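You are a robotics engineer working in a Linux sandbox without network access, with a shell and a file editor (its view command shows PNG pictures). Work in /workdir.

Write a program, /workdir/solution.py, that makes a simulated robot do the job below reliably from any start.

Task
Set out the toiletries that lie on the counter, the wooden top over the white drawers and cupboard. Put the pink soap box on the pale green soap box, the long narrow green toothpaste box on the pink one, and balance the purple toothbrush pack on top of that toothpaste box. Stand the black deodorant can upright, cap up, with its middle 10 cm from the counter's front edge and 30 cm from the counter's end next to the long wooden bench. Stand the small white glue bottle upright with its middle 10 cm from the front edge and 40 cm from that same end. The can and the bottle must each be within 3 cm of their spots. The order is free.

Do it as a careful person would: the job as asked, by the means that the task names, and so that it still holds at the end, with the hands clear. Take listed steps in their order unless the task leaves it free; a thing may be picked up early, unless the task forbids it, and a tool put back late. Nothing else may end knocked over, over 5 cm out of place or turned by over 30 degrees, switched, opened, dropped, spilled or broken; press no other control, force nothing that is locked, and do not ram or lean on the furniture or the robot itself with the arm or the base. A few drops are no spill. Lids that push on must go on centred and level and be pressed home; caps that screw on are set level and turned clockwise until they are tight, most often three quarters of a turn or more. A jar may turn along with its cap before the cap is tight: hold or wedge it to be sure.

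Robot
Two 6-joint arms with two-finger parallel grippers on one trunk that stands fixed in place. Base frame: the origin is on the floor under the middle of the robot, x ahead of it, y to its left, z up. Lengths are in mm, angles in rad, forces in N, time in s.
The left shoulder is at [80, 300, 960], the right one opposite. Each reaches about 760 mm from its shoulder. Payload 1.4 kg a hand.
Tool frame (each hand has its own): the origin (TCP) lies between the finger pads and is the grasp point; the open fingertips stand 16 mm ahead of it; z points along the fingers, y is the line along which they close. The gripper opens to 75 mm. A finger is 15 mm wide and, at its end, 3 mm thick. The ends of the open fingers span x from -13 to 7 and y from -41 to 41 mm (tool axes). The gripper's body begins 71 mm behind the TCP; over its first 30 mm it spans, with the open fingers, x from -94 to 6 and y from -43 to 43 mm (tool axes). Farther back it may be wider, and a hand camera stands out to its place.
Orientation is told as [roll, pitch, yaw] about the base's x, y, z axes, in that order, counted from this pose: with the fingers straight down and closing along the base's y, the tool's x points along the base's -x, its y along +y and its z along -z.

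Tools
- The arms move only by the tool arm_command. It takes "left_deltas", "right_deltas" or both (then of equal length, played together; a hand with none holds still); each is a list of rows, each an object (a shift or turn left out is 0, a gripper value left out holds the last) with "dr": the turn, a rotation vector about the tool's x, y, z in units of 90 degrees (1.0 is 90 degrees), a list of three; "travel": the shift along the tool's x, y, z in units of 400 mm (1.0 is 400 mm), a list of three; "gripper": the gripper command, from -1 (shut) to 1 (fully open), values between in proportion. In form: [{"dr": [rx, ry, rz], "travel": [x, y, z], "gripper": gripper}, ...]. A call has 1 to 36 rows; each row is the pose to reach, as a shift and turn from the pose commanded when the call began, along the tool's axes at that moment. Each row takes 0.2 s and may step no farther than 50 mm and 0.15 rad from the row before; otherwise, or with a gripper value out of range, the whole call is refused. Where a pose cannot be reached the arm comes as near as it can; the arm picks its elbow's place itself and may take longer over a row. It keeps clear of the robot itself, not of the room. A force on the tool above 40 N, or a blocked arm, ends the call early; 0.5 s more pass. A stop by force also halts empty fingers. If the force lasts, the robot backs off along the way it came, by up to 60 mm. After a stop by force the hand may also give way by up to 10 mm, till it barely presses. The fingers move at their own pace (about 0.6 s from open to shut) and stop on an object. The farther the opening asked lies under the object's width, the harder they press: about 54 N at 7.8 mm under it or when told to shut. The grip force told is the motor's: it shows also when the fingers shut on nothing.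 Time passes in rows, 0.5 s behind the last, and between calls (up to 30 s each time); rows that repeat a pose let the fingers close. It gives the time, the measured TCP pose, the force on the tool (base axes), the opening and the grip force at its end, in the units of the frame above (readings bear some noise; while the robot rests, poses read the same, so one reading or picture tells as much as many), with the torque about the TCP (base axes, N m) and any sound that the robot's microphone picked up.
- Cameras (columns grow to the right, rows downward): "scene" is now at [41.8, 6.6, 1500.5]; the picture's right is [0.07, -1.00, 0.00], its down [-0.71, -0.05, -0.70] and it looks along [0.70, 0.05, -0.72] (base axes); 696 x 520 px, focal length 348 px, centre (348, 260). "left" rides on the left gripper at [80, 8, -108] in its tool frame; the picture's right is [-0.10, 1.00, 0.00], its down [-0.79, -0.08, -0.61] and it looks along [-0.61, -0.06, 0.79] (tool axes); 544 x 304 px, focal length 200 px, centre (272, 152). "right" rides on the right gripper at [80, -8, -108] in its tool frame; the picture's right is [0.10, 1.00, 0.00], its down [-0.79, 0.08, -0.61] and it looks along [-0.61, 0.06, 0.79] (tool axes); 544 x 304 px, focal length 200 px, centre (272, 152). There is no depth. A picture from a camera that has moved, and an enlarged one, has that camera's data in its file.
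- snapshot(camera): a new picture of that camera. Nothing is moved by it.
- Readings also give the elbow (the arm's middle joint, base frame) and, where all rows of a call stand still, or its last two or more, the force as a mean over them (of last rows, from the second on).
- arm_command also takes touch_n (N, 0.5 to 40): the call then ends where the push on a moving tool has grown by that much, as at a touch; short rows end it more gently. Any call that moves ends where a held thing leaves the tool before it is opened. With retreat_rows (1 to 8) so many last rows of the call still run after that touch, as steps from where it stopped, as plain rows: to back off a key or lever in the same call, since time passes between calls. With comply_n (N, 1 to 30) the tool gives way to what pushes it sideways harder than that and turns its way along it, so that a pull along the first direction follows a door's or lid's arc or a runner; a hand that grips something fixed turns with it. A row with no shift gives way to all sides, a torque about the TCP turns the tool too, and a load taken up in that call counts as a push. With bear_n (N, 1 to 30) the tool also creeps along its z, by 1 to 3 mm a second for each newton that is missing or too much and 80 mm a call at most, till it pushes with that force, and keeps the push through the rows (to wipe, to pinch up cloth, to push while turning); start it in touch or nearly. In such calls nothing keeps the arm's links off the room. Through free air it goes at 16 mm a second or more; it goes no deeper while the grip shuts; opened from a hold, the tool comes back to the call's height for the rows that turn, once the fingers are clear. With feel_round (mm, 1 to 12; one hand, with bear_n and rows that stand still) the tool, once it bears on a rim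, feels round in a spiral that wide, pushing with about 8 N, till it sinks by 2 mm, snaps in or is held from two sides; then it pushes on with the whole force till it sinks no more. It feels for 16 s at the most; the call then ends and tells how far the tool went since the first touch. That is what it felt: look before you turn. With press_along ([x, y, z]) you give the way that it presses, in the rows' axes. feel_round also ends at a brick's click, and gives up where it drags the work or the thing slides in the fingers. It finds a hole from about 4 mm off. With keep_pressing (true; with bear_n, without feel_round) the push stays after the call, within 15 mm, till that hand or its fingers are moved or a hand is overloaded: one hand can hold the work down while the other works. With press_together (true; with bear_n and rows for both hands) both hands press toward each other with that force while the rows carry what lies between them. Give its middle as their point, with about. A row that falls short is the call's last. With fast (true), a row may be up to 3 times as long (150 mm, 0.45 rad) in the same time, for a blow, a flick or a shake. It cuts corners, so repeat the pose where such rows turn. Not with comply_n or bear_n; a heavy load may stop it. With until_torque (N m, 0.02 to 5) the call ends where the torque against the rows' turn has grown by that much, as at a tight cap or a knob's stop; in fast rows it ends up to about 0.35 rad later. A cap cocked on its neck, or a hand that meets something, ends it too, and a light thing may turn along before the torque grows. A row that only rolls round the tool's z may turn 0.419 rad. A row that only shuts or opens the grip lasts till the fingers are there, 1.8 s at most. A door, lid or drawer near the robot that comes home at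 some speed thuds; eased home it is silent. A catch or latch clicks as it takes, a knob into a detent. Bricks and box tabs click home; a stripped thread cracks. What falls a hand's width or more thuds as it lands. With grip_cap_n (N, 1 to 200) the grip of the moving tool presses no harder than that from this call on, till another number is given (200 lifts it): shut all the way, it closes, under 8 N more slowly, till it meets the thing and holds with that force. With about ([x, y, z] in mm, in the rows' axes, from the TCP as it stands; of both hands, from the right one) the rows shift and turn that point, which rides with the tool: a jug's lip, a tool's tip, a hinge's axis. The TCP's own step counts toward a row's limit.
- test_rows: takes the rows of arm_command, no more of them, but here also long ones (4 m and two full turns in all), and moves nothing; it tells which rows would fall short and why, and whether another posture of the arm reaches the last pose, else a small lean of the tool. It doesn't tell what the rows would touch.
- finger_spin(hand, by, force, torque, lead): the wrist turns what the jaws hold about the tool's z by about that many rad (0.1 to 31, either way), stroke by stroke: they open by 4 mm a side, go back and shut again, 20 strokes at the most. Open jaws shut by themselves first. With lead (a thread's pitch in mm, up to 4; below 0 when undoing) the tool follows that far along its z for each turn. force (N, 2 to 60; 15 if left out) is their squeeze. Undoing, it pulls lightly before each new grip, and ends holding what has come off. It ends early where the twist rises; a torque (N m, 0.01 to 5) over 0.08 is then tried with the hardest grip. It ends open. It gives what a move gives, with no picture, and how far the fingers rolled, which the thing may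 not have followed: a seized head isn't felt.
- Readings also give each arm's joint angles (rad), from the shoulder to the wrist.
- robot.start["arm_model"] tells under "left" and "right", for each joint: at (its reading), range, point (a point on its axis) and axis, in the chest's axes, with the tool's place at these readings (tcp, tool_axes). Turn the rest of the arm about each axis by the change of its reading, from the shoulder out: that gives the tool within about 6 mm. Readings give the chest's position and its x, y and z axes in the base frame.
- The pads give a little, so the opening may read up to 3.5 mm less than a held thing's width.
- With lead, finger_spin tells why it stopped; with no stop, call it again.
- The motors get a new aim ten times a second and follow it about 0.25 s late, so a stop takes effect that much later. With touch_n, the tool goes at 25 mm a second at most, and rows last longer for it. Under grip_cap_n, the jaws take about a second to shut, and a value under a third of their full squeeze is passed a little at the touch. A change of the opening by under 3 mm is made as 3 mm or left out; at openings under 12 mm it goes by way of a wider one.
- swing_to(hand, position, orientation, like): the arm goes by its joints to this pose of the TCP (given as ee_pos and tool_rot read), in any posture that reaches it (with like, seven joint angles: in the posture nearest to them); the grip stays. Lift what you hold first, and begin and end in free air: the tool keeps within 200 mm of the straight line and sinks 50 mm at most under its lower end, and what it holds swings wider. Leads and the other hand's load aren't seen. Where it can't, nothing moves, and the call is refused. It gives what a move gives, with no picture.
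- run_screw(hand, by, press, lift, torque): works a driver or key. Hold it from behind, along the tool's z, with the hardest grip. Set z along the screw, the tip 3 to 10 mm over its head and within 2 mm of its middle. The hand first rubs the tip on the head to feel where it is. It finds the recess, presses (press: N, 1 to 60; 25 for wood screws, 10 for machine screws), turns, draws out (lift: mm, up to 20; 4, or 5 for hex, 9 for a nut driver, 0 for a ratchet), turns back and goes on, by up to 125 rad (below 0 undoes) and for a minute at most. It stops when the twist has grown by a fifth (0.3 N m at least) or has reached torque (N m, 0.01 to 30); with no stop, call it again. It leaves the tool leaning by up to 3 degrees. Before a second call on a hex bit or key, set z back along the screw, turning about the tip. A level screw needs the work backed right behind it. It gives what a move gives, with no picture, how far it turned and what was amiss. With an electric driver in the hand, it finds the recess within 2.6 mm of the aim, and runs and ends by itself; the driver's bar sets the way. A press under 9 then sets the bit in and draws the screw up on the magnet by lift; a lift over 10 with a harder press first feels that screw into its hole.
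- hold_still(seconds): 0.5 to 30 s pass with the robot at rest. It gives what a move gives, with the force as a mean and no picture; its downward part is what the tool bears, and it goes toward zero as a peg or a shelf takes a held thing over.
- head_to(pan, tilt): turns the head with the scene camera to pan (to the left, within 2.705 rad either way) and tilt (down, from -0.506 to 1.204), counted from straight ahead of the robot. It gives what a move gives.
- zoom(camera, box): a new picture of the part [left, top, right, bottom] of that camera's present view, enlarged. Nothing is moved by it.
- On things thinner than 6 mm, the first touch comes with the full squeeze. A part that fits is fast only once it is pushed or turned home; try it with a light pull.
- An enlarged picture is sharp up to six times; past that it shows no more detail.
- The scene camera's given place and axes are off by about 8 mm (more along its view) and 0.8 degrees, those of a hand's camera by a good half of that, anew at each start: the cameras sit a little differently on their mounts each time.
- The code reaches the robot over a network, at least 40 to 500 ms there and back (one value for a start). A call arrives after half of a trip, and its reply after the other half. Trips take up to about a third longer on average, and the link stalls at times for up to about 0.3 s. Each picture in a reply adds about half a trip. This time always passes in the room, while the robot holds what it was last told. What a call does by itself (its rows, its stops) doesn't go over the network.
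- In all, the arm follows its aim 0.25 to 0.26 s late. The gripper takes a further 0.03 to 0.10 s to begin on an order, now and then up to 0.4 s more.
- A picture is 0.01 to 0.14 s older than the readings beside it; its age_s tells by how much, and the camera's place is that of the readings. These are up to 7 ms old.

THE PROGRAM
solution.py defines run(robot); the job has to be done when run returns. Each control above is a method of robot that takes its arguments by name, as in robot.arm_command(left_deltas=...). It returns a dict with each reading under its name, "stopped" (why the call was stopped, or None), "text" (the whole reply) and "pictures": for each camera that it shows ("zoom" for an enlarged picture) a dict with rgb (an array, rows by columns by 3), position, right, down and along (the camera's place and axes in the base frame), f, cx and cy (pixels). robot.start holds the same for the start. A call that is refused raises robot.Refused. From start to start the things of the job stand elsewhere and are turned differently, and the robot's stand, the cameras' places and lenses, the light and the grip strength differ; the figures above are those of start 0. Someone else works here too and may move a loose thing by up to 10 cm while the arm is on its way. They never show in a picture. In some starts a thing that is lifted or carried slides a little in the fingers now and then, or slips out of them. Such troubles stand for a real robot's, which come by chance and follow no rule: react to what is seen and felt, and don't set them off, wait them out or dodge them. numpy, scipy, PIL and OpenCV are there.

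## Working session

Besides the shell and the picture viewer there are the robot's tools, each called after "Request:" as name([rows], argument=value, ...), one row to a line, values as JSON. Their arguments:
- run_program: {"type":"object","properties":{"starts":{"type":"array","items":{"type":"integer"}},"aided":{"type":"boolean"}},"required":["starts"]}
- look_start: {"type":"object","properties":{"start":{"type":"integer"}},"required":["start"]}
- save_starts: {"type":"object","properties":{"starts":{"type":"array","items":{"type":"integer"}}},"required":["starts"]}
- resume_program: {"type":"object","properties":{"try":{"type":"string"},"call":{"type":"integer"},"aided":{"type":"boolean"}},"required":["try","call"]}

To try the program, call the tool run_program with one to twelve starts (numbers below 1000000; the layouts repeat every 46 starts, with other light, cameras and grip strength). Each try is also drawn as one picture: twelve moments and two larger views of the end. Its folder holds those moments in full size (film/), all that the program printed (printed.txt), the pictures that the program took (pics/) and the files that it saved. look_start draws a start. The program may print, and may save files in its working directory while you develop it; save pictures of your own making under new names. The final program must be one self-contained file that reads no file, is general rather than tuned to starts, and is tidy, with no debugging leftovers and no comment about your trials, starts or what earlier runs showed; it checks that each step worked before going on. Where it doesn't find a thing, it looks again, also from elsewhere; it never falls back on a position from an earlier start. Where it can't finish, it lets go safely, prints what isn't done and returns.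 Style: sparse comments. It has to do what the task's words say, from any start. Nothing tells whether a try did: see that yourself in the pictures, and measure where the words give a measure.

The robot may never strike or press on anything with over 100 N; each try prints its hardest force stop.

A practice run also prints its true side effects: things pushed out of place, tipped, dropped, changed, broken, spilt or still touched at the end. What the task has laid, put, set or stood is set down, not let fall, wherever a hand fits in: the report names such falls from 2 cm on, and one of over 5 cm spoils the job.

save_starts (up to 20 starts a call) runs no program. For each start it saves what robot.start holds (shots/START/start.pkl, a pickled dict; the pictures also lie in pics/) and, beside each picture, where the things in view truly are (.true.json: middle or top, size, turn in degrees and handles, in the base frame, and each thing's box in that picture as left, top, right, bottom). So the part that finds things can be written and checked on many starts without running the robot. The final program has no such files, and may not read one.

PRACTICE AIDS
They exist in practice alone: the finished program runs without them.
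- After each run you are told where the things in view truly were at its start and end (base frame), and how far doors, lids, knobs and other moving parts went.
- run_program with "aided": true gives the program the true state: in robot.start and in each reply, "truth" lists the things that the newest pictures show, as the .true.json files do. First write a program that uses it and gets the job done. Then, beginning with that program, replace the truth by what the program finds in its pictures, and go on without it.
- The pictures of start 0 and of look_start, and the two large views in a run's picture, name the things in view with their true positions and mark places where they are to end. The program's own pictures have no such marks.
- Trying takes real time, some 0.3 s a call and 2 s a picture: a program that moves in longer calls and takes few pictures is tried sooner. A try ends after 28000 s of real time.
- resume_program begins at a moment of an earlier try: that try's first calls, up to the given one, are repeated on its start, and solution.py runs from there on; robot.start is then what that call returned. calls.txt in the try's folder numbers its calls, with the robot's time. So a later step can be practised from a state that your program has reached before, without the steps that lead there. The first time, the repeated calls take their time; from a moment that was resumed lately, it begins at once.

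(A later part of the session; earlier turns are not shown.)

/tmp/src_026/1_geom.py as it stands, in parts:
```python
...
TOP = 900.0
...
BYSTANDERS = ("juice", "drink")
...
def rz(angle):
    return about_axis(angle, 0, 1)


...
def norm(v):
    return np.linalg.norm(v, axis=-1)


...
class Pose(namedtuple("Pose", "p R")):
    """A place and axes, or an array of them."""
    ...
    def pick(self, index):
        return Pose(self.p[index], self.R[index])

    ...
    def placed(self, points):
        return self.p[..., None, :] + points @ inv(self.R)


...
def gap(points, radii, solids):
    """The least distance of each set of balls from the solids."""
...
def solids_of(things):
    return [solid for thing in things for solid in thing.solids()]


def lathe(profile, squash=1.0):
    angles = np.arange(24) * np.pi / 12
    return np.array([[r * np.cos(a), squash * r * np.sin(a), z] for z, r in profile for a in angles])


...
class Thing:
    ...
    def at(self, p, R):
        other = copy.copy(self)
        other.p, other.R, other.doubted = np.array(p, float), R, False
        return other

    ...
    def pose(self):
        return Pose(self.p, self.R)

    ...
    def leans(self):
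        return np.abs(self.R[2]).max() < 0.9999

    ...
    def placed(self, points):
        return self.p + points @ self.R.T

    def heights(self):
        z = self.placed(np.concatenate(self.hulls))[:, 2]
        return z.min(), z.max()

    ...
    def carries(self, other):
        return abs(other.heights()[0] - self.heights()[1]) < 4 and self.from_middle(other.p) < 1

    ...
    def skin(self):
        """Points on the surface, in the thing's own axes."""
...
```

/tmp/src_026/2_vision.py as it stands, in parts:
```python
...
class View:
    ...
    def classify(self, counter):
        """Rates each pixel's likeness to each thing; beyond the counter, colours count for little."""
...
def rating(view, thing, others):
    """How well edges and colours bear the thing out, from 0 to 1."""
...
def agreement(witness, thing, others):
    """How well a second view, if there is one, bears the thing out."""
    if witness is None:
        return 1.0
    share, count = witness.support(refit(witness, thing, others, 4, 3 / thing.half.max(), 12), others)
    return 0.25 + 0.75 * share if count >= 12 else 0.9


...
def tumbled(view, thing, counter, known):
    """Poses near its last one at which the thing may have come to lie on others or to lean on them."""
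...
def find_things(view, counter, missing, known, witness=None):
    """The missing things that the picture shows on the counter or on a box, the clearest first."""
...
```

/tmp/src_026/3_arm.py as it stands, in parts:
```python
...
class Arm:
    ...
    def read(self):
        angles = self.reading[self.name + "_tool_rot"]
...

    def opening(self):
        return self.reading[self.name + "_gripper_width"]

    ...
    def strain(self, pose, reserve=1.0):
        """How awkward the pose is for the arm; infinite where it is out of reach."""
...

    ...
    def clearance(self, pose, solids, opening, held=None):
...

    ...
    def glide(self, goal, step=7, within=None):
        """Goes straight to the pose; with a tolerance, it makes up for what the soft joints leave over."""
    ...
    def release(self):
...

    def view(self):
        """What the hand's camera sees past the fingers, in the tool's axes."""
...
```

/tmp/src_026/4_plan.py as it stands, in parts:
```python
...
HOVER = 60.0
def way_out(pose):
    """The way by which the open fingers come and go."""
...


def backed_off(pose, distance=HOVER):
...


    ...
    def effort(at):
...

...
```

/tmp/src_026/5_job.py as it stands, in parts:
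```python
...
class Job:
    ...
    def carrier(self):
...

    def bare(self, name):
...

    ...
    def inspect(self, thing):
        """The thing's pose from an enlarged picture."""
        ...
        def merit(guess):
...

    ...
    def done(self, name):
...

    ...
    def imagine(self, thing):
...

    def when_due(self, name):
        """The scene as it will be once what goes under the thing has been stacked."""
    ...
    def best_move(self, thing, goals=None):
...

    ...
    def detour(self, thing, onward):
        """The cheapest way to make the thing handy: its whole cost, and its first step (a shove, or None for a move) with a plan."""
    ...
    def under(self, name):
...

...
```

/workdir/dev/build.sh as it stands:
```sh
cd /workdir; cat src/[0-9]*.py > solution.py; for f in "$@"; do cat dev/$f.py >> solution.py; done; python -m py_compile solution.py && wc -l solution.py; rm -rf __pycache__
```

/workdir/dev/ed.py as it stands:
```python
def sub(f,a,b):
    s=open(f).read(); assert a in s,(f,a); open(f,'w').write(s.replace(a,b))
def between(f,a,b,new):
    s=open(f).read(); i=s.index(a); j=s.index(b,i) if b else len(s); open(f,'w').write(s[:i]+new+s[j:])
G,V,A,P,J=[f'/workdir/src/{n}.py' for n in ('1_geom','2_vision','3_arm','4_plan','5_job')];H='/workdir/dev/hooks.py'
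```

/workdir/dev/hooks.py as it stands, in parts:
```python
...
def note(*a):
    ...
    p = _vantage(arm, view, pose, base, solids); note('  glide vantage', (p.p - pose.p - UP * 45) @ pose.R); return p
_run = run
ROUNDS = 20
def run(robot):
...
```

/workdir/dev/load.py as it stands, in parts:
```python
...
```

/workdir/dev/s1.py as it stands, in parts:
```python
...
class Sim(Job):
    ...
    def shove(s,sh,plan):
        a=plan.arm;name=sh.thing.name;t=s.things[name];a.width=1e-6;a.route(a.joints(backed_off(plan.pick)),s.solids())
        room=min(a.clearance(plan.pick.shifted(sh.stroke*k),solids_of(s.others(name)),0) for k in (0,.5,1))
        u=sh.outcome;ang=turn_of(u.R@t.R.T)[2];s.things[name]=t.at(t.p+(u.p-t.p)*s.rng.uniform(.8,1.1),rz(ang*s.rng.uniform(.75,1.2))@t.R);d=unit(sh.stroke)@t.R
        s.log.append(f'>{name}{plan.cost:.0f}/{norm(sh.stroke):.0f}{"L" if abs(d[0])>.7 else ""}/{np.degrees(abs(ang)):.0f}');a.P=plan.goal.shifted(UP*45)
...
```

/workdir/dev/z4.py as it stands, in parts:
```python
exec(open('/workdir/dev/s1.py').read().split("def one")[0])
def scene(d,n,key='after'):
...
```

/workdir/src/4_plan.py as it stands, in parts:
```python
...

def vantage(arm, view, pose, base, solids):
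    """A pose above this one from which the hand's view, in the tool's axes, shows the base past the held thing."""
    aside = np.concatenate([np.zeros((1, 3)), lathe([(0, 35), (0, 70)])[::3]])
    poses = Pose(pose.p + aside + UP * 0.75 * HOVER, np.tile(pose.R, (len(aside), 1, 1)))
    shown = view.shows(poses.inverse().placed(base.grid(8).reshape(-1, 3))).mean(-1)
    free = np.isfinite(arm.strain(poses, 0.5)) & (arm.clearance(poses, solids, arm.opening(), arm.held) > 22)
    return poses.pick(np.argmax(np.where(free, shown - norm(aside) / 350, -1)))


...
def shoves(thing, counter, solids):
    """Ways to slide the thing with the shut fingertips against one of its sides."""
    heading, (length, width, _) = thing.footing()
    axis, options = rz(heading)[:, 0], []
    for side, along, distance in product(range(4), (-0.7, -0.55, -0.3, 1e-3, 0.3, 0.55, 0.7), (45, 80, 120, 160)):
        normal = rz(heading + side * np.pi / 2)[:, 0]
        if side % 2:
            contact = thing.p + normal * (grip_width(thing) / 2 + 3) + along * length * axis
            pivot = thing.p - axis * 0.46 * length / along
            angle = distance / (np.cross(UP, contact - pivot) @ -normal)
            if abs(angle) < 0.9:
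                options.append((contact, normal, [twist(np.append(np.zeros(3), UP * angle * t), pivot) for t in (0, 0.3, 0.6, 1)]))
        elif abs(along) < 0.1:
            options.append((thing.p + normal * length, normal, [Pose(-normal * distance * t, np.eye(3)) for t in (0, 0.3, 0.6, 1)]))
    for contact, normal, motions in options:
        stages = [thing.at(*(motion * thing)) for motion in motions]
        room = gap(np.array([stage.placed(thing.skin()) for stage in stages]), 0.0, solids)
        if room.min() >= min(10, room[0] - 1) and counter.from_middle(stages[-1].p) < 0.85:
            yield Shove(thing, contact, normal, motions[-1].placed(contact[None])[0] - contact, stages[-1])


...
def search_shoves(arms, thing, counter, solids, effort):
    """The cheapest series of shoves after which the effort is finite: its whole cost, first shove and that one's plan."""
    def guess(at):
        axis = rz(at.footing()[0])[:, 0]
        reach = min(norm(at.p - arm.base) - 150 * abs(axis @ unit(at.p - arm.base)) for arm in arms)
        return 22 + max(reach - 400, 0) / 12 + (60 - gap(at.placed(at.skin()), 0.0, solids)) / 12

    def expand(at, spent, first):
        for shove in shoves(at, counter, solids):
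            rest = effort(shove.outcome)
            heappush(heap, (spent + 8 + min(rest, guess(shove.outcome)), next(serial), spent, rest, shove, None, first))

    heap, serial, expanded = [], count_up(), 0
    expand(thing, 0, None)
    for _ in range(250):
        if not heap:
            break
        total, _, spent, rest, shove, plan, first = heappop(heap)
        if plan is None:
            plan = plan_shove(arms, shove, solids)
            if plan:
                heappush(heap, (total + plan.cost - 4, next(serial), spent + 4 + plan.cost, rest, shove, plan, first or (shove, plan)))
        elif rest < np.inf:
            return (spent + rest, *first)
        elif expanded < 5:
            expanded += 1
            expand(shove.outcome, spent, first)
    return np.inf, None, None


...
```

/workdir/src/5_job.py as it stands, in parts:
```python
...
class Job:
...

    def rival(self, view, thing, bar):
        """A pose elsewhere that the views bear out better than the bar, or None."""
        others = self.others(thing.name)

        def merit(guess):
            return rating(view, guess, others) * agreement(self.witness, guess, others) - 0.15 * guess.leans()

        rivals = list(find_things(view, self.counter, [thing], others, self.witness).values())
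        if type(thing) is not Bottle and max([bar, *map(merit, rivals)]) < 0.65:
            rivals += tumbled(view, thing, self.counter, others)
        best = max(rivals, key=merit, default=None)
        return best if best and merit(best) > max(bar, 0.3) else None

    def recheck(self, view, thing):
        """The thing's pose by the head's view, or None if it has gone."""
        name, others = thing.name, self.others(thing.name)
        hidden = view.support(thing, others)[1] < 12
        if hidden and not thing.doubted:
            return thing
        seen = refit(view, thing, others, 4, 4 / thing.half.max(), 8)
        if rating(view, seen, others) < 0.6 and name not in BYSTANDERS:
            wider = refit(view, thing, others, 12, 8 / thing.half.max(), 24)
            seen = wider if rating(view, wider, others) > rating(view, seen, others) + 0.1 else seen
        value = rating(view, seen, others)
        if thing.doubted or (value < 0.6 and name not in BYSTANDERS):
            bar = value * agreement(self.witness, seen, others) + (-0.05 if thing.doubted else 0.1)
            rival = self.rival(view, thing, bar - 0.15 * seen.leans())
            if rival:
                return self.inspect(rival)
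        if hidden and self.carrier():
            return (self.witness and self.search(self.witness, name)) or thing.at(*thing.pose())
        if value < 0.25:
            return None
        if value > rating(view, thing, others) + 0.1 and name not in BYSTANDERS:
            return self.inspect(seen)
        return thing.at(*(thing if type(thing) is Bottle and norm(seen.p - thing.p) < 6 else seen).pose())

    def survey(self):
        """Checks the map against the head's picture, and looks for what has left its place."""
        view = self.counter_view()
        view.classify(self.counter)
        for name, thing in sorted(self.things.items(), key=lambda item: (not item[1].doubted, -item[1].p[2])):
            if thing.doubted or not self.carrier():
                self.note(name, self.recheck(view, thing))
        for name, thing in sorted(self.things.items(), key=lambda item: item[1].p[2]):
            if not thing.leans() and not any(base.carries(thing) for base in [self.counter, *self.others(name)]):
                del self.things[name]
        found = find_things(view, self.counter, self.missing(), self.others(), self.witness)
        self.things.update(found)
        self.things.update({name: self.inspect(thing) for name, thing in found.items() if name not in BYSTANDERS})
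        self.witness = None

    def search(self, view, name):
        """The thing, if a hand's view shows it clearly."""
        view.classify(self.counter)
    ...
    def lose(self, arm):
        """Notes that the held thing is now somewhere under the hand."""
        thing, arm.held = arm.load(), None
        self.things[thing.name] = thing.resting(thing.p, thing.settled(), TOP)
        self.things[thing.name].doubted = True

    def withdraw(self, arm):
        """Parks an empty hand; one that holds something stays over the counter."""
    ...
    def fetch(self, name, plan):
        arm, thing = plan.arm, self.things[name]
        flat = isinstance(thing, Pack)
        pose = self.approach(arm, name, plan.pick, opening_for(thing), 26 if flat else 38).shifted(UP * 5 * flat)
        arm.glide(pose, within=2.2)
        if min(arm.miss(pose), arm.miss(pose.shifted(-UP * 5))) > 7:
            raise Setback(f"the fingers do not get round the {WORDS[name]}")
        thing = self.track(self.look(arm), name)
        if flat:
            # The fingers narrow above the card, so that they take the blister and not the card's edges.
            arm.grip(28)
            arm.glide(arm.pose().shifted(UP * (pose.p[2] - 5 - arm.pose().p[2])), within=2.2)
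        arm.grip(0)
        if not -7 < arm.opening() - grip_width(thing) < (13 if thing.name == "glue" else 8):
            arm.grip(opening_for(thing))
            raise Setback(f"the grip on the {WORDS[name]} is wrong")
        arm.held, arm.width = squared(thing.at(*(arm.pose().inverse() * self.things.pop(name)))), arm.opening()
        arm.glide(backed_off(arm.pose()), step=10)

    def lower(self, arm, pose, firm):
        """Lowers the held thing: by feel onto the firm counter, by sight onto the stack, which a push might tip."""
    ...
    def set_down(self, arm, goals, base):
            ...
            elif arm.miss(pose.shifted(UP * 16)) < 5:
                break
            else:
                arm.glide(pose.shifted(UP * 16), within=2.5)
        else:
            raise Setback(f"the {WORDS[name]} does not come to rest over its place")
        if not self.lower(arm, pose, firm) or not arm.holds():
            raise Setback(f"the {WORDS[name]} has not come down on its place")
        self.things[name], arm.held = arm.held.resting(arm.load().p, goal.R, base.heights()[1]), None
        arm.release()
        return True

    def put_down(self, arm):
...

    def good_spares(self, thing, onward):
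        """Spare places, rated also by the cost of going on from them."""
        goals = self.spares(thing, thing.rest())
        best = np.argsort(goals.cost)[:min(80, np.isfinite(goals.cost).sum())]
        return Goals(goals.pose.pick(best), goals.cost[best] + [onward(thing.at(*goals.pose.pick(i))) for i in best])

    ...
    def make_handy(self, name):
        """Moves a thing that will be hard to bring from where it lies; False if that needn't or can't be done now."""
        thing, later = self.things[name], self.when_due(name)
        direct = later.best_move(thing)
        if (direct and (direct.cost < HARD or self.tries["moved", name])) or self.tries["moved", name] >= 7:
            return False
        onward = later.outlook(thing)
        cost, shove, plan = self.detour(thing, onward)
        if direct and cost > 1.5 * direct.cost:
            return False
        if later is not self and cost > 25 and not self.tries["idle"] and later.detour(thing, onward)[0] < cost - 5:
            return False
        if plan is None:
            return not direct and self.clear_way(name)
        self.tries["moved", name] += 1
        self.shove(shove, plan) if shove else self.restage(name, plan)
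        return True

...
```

```bash
cd /workdir && export OMP_NUM_THREADS=1 OPENBLAS_NUM_THREADS=1 && cat > /tmp/e3.py <<'EOF'
exec(open('/workdir/dev/ed.py').read())
# tumbled only at the end of a survey, for things that may have fallen
between(J,'    def rival(self','    def recheck','''    def merit(self, view, thing):
        others = self.others(thing.name)
        return rating(view, thing, others) * agreement(self.witness, thing, others) - 0.15 * thing.leans()

''')
sub(J,'''            bar = value * agreement(self.witness, seen, others) + (-0.05 if thing.doubted else 0.1)
            rival = self.rival(view, thing, bar - 0.15 * seen.leans())
            if rival:
                return self.inspect(rival)
''','''            rival = find_things(view, self.counter, [thing], others, self.witness).get(name)
            if rival and self.merit(view, rival) > max(self.merit(view, seen) + (-0.05 if thing.doubted else 0.1), 0.3):
                return self.inspect(rival)
''')
sub(J,'''    def survey(self):
''','''    def find_fallen(self, view, thing):
        """Tries poses on and against the others for a thing that may have fallen, unless it is clearly seen."""
        bar = self.merit(view, self.things[thing.name]) if thing.name in self.things else 0.0
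        if bar < 0.65:
            guesses = tumbled(view, thing, self.counter, self.others(thing.name))
            best = max(guesses, key=lambda guess: self.merit(view, guess), default=None)
            if best and self.merit(view, best) > max(bar + 0.05, 0.4):
                self.things[thing.name] = self.inspect(best)

    def survey(self):
''')
sub(J,'''        view.classify(self.counter)
        for name, thing in sorted(self.things.items(), key=lambda item: (not item[1].doubted, -item[1].p[2])):
''','''        view.classify(self.counter)
        unsteady = [thing for thing in self.others() if type(thing) is not Bottle and (thing.doubted or not self.carrier())
                    and (self.tries["fell", thing.name] or not self.counter.carries(thing))]
        for name, thing in sorted(self.things.items(), key=lambda item: -item[1].p[2]):
''')
sub(J,'''for name, thing in found.items() if name not in BYSTANDERS})
''','''for name, thing in found.items() if name not in BYSTANDERS})
        for thing in unsteady:
            if not self.done(thing.name) and (thing.name not in self.things or self.bare(thing.name)):
                self.find_fallen(view, thing)
''')
sub(J,'''        self.things[thing.name].doubted = True
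''','''        self.things[thing.name].doubted = True
        self.tries["fell", thing.name] += 1
''')
sub(J,'''base.heights()[1]), None
        arm.release()
''','''base.heights()[1]), None
        self.tries["doubted", name] = 0
        arm.release()
''')
# lift away from neighbours
sub(J,'''        arm.glide(backed_off(arm.pose()), step=10)

    def lower''','''        arm.glide(lift_for(arm, solids_of(self.others())), step=10)

    def lower''')
sub(P,'''def vantage(arm''','''def lift_for(arm, solids):
    """The end of a straight lift that leads the hand and its load away from what is near."""
    start, aside = arm.pose(), np.concatenate([np.zeros((1, 3)), lathe([(0, 14), (0, 28)])[::2]])
    shifts = np.linspace(0.2, 1, 5)[:, None, None] * (HOVER * way_out(start) + aside)
    way = Pose(start.p + shifts, start.R + np.zeros(shifts.shape[:2] + (1, 1)))
    cost = np.exp(-arm.clearance(way, solids, arm.opening(), arm.held) / 8).sum(0) + norm(aside) / 100
    return way.pick((-1, np.argmin(np.where(np.isfinite(arm.strain(way.pick(-1), 0.5)), cost, np.inf))))


def vantage(arm''')
# shoves
sub(P,"0.46 * length / along","0.8 * length / along")
sub(P,'''        room = gap(np.array([stage.placed(thing.skin()) for stage in stages]), 0.0, solids)
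''','''        points = np.array([stage.placed(thing.skin()) for stage in stages])
        points[..., 2] = points[..., 2].clip(TOP + 5)
        room = gap(points, 0.0, solids)
''')
sub('/workdir/dev/s1.py',"s.rng.uniform(.8,1.1),rz(ang*s.rng.uniform(.75,1.2))","s.rng.uniform(.8,1.15),rz(ang*s.rng.uniform(.8,1.2))")
EOF
python /tmp/e3.py && time python dev/s1.py '[0]' | cut -c1-200
```

```text
(0, 0) can:l5 glue:l2 >pack2/119/32 pink:l5a0 paste:r7a22 pack:r7t45o3a0  14s
(1, 0) can:l7 glue:l2 >pack3/80/21 pink:l6a0 paste:r10a15 pack:r10t50o3a0  13s
(2, 0) can:l7 glue:l1 pink:r4a0 paste:r5a0 >pack6/159/26 pack:r6t46o11a0  34s
(3, 0) can:l7 glue:l3 >pack4/80/21 pink:r6a8 paste:r6a7 pack:r10t49o14a0  9s
(4, 0) can:l14 glue:l5 >paste1/118/51 >pack11/45/12 >pack5/45/11 >pack4/45/12 pink:r7a0 paste:r5a0 pack:r12t49o88a0  24s
(5, 0) can:l7 glue:l3 >pack4/80/21 >pack4/45L/0 pink:r7a15 paste:r13a7 pack:l12t50o71a0  12s
(6, 0) can:l4 glue:l2 pink:l5a0 paste:r8a30 pack:l12t49o87a0  8s
(7, 0) can:l6 glue:l2 >pack3/80/13 pink:r5a0 paste:r5a0 pack:r6t47o7a0  13s
(8, 0) can:l7 glue:l3 >paste3/45/18 >pack5/80/21 pink:r6a0 paste:r9a0 pack:r12t50o23a15  16s
(9, 0) can:l7 glue:l2 >pink1/120/48 >pack3/80/0 pink:r5a0 paste:r9a0 pack:r10t50o19a8  12s
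(10, 0) can:l16 glue:l1 pink:r5a0 paste:r5a0 pack:r12t48o88a0  6s
(12, 0) can:l8 glue:l3 pink:r10a0 paste:r5a0 >pack3/157/42 pack:r6t45o9a0  21s
(13, 0) can:l4 glue:l1 pink:r6a0 paste:r7a0 pack:r6t47o6a0  5s
(14, 0) can:l7 glue:l3 pink:r5a0 paste:r7a0 pack:l11t49o62a0  5s
(15, 0) can:l8 glue:l1 >pack4/157/42 pink:l5a0 paste:r8a23 pack:r7t48o3a0  13s
(16, 0) can:l10 glue:l8 pink:r5a0 paste:r7a0 pack:r6t42o4a0  8s
(17, 0) can:l6 glue:l3 pink:r6a0 paste:r6a0 pack:r11t49o55a0  8s
(18, 0) can:l10 glue:l1 pink:r5a0 paste:r8a0 >pack4/45/12 pack:r10t50o63a0  18s
(19, 0) can:l7 glue:l2 >pack3/80/21 pink:r7a15 paste:r6a7 pack:l11t49o69a0  12s
(20, 0) can:l11 glue:l1 >pack3/119/32 >pack4/157/42 pink:l6a0 paste:r5a0 pack:r7t46o9a0  15s
(21, 0) can:l5 glue:l2 pink:r5a0 paste:r7a0 pack:r6t49o17a0  6s
(22, 0) can:l7 glue:l2 >paste2/80/34 pink:l8a22 paste:r6a0 >pack5/119/32 >pack4/45/12 pack:r7t45o4a0  38s
(23, 0) can:l6 glue:l1 >pack3/160/0 pink:l6a0 paste:r8a23 pack:r7t49o7a0  14s
(24, 0) can:l9 glue:l2 >pack4/45/12 pink:l5a0 paste:r8a23 pack:r16t48o88a8  8s
(25, 0) can:l6 glue:l2 pink:r5a0 paste:r5a0 pack:r7t49o20a0  6s
(26, 0) can:l7 glue:l3 pink:r5a0 paste:r10a0 >pack5/45/12 pack:r8t49o24a0  9s
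(27, 0) can:l6 glue:l2 pink:l6a0 paste:r7a15 pack:r7t49o0a0  7s
(28, 0) can:l6 glue:l2 pink:r7a0 paste:r6a0 pack:r8t50o26a0  5s
(29, 0) can:l8 glue:l3 pink:r8a15 paste:r6a8 pack:r10t50o19a8  6s
(31, 0) can:l7 glue:l4 >pack5/80/19 pink:r5a0 paste:r5a0 pack:r8t49o22a0  12s
(32, 0) can:l5 glue:l6 >pack4/157/42 pink:r5a0 paste:r5a0 pack:r6t46o5a0  10s
(33, 0) can:l10 glue:l1 >pack3/119/32 pink:l6a0 paste:r8a7 pack:r6t46o0a0  12s
(35, 0) can:l7 glue:l2 >pack3/45/12 pink:l9a38 paste:r5a0 pack:r16t50o81a0  8s
(36, 0) can:l6 glue:l1 >pack4/119/32 pink:r5a0 paste:r8a0 pack:r6t48o4a0  10s
(37, 0) can:l7 glue:l2 >pack4/45/11 >pack4/80/13 pink:r4a0 paste:r5a0 pack:r6t49o15a0  14s
(38, 0) can:l8 glue:l9 pink:l11a38 paste:r5a0 pack:r9t49o38a0  6s
(39, 0) can:l12 glue:l2 >pack5/160L/0 >pack5/80/21 pink:l9a45 paste:r7a15 pack:l13t50o49a23  16s
(40, 0) can:l6 glue:l2 pink:r6a0 paste:r6a0 pack:r8t49o26a0  6s
(41, 0) can:l6 glue:l1 pink:r7a15 paste:r6a8 pack:r7t49o17a0  6s
(42, 0) can:l7 glue:l3 >paste10/118/51 >pack4/157/42 pink:r5a0 paste:r16a8 pack:r9t50o12a0  9s
(43, 0) can:l10 glue:l1 >paste1/45/19 >pack4/119/20 pink:l11a38 paste:r10a15 pack:r11t49o27a0  11s
(44, 0) can:l7 glue:l1 pink:r6a0 paste:r5a0 pack:r9t49o31a0  8s
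(45, 0) can:l5 glue:l1 >paste2/160L/0 >pack2/80/21 pink:r6a0 paste:r8a8 pack:r9t46o15a0  9s
(76, 0) can:l10 glue:l4 pink:l5a0 paste:r5a0 pack:r12t50o59a0  4s
real	4m14.957s
user	8m20.520s
sys	0m3.102s
```

```bash
cd /workdir && export OMP_NUM_THREADS=1 OPENBLAS_NUM_THREADS=1 && python dev/s1.py '[1,2,3,4,5,6]' '[42]' | cut -c1-250; cat > /tmp/e4.py <<'EOF'
exec(open('/workdir/dev/ed.py').read())
sub(J,'''        if later is not self and cost > 25 and not self.tries["idle"] and later.detour(thing, onward)[0] < cost - 5:
            return False
''','''        if plan:
            cost += self.hindrance(shove.outcome if shove else thing.at(*plan.goal))
        if later is not self and cost > 25 and not self.tries["idle"] and later.detour(thing, onward)[0] < cost - 5:
            return False
''')
sub(J,'''    def good_spares(self''','''    def effort(self, name):
        plan = self.when_due(name).best_move(self.things[name])
        return plan.cost if plan else 40.0

    def hindrance(self, thing):
        """A cost for how much harder the thing, at this pose, makes it to bring what goes under it."""
        scene, first = self.imagine(thing), [name for name in self.under(thing.name) if not self.done(name)]
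        return sum(5 * max(scene.effort(name) - self.effort(name) - 1, 0) for name in first)

    def good_spares(self''')
EOF
python /tmp/e4.py; python dev/s1.py '[0,1,2,3,4,5,6]' '[42]' | cut -c1-250
```

```text
(42, 142) ~pink can:l7 glue:l3 >paste10/118/51 >pack2/119/32 >pack3/45/0 pink:r6a0 paste:r10a8 pack:r8t49o12a0  10s
(42, 242) ~can glue:l4 >can9/120/0 can:l11 >paste10/118/51 >pack3/119/32 pink:r5a0 paste:r12a8 pack:r8t50o17a0  11s
(42, 342) ~can glue:l2 >can1/80L/0 can:l7 >paste9/118/51 >pack3/119/32 pink:r5a0 >paste7/45/18 paste:r10a8 pack:r10t49o29a0  12s
(42, 442) ~pack can:l7 glue:l3 >paste5/118/51 >pack3/157/39 pink:r5a0 paste:r8a8 pack:r9t49o28a0  9s
(42, 542) ~glue can:l7 glue:l3 >paste10/118/51 pink:r5a0 >pack4/80L/0 >pack3/157/42 paste:r9a8 pack:r9t50o21a0  13s
(42, 642) ~paste can:l6 glue:l3 >paste10/118/51 >paste4/118/47 >pack3/45/12 >pack4/120L/0 pink:r5a0 paste:r8a8 pack:r10t49o26a0  17s
(42, 0) can:l7 glue:l3 >paste10/118/51 pink:r5a0 paste:r12a8 >pack9/119/32 pack:r12t50o51a7  13s
(42, 142) ~pink can:l7 glue:l3 >paste10/118/51 >pack2/119/32 >pack3/45/0 pink:r6a0 paste:r10a8 pack:r8t49o16a0  12s
(42, 242) ~can glue:l4 pink:r8 ASIDE pink:r9 ASIDE >can5/120/0 can:l14 >paste9/118/51 >pack4/119/32 pink:r5a0 paste:r14a8 pack:r8t50o14a0  57s
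(42, 342) ~can glue:l2 >can1/80L/0 can:l7 >paste10/118/51 pink:r5a0 paste:r9a8 >pack11/119/32 pack:r10t50o36a7  15s
(42, 442) ~pack can:l6 glue:l3 >paste5/118/51 >pack3/157/39 pink:r5a0 paste:r9a8 pack:r9t49o23a0  12s
(42, 542) ~glue can:l7 glue:l3 >paste10/118/51 >pack4/45/11 >pack2/119/29 pink:r5a0 paste:r11a8 pack:r7t49o6a0  22s
(42, 642) ~paste can:l7 glue:l3 >paste10/118/51 >pack2/45/12 pink:r5a0 paste:r13a8 >pack4/80/21 pack:r10t42o12a0  26s
```

```bash
cd /workdir && sed -i 's/^ROUNDS = 20/ROUNDS = 26/' dev/hooks.py && cat > /tmp/e5.py <<'EOF'
exec(open('/workdir/dev/ed.py').read())
sub(H,'''_run = run
''','''_lift = lift_for
def lift_for(arm, solids):
    p = _lift(arm, solids); d = p.p - backed_off(arm.pose()).p
    if norm(d) > 1: note('  glide lift aside', d @ p.R, round(float(arm.clearance(arm.pose(), solids, arm.opening(), arm.held)), 1))
    return p
_tumbled = tumbled
def tumbled(view, thing, *a):
    note('TUMBLED', thing.name); return _tumbled(view, thing, *a)
_run = run
''')
EOF
python /tmp/e5.py; sh dev/build.sh hooks
```

```text
1873 solution.py
```

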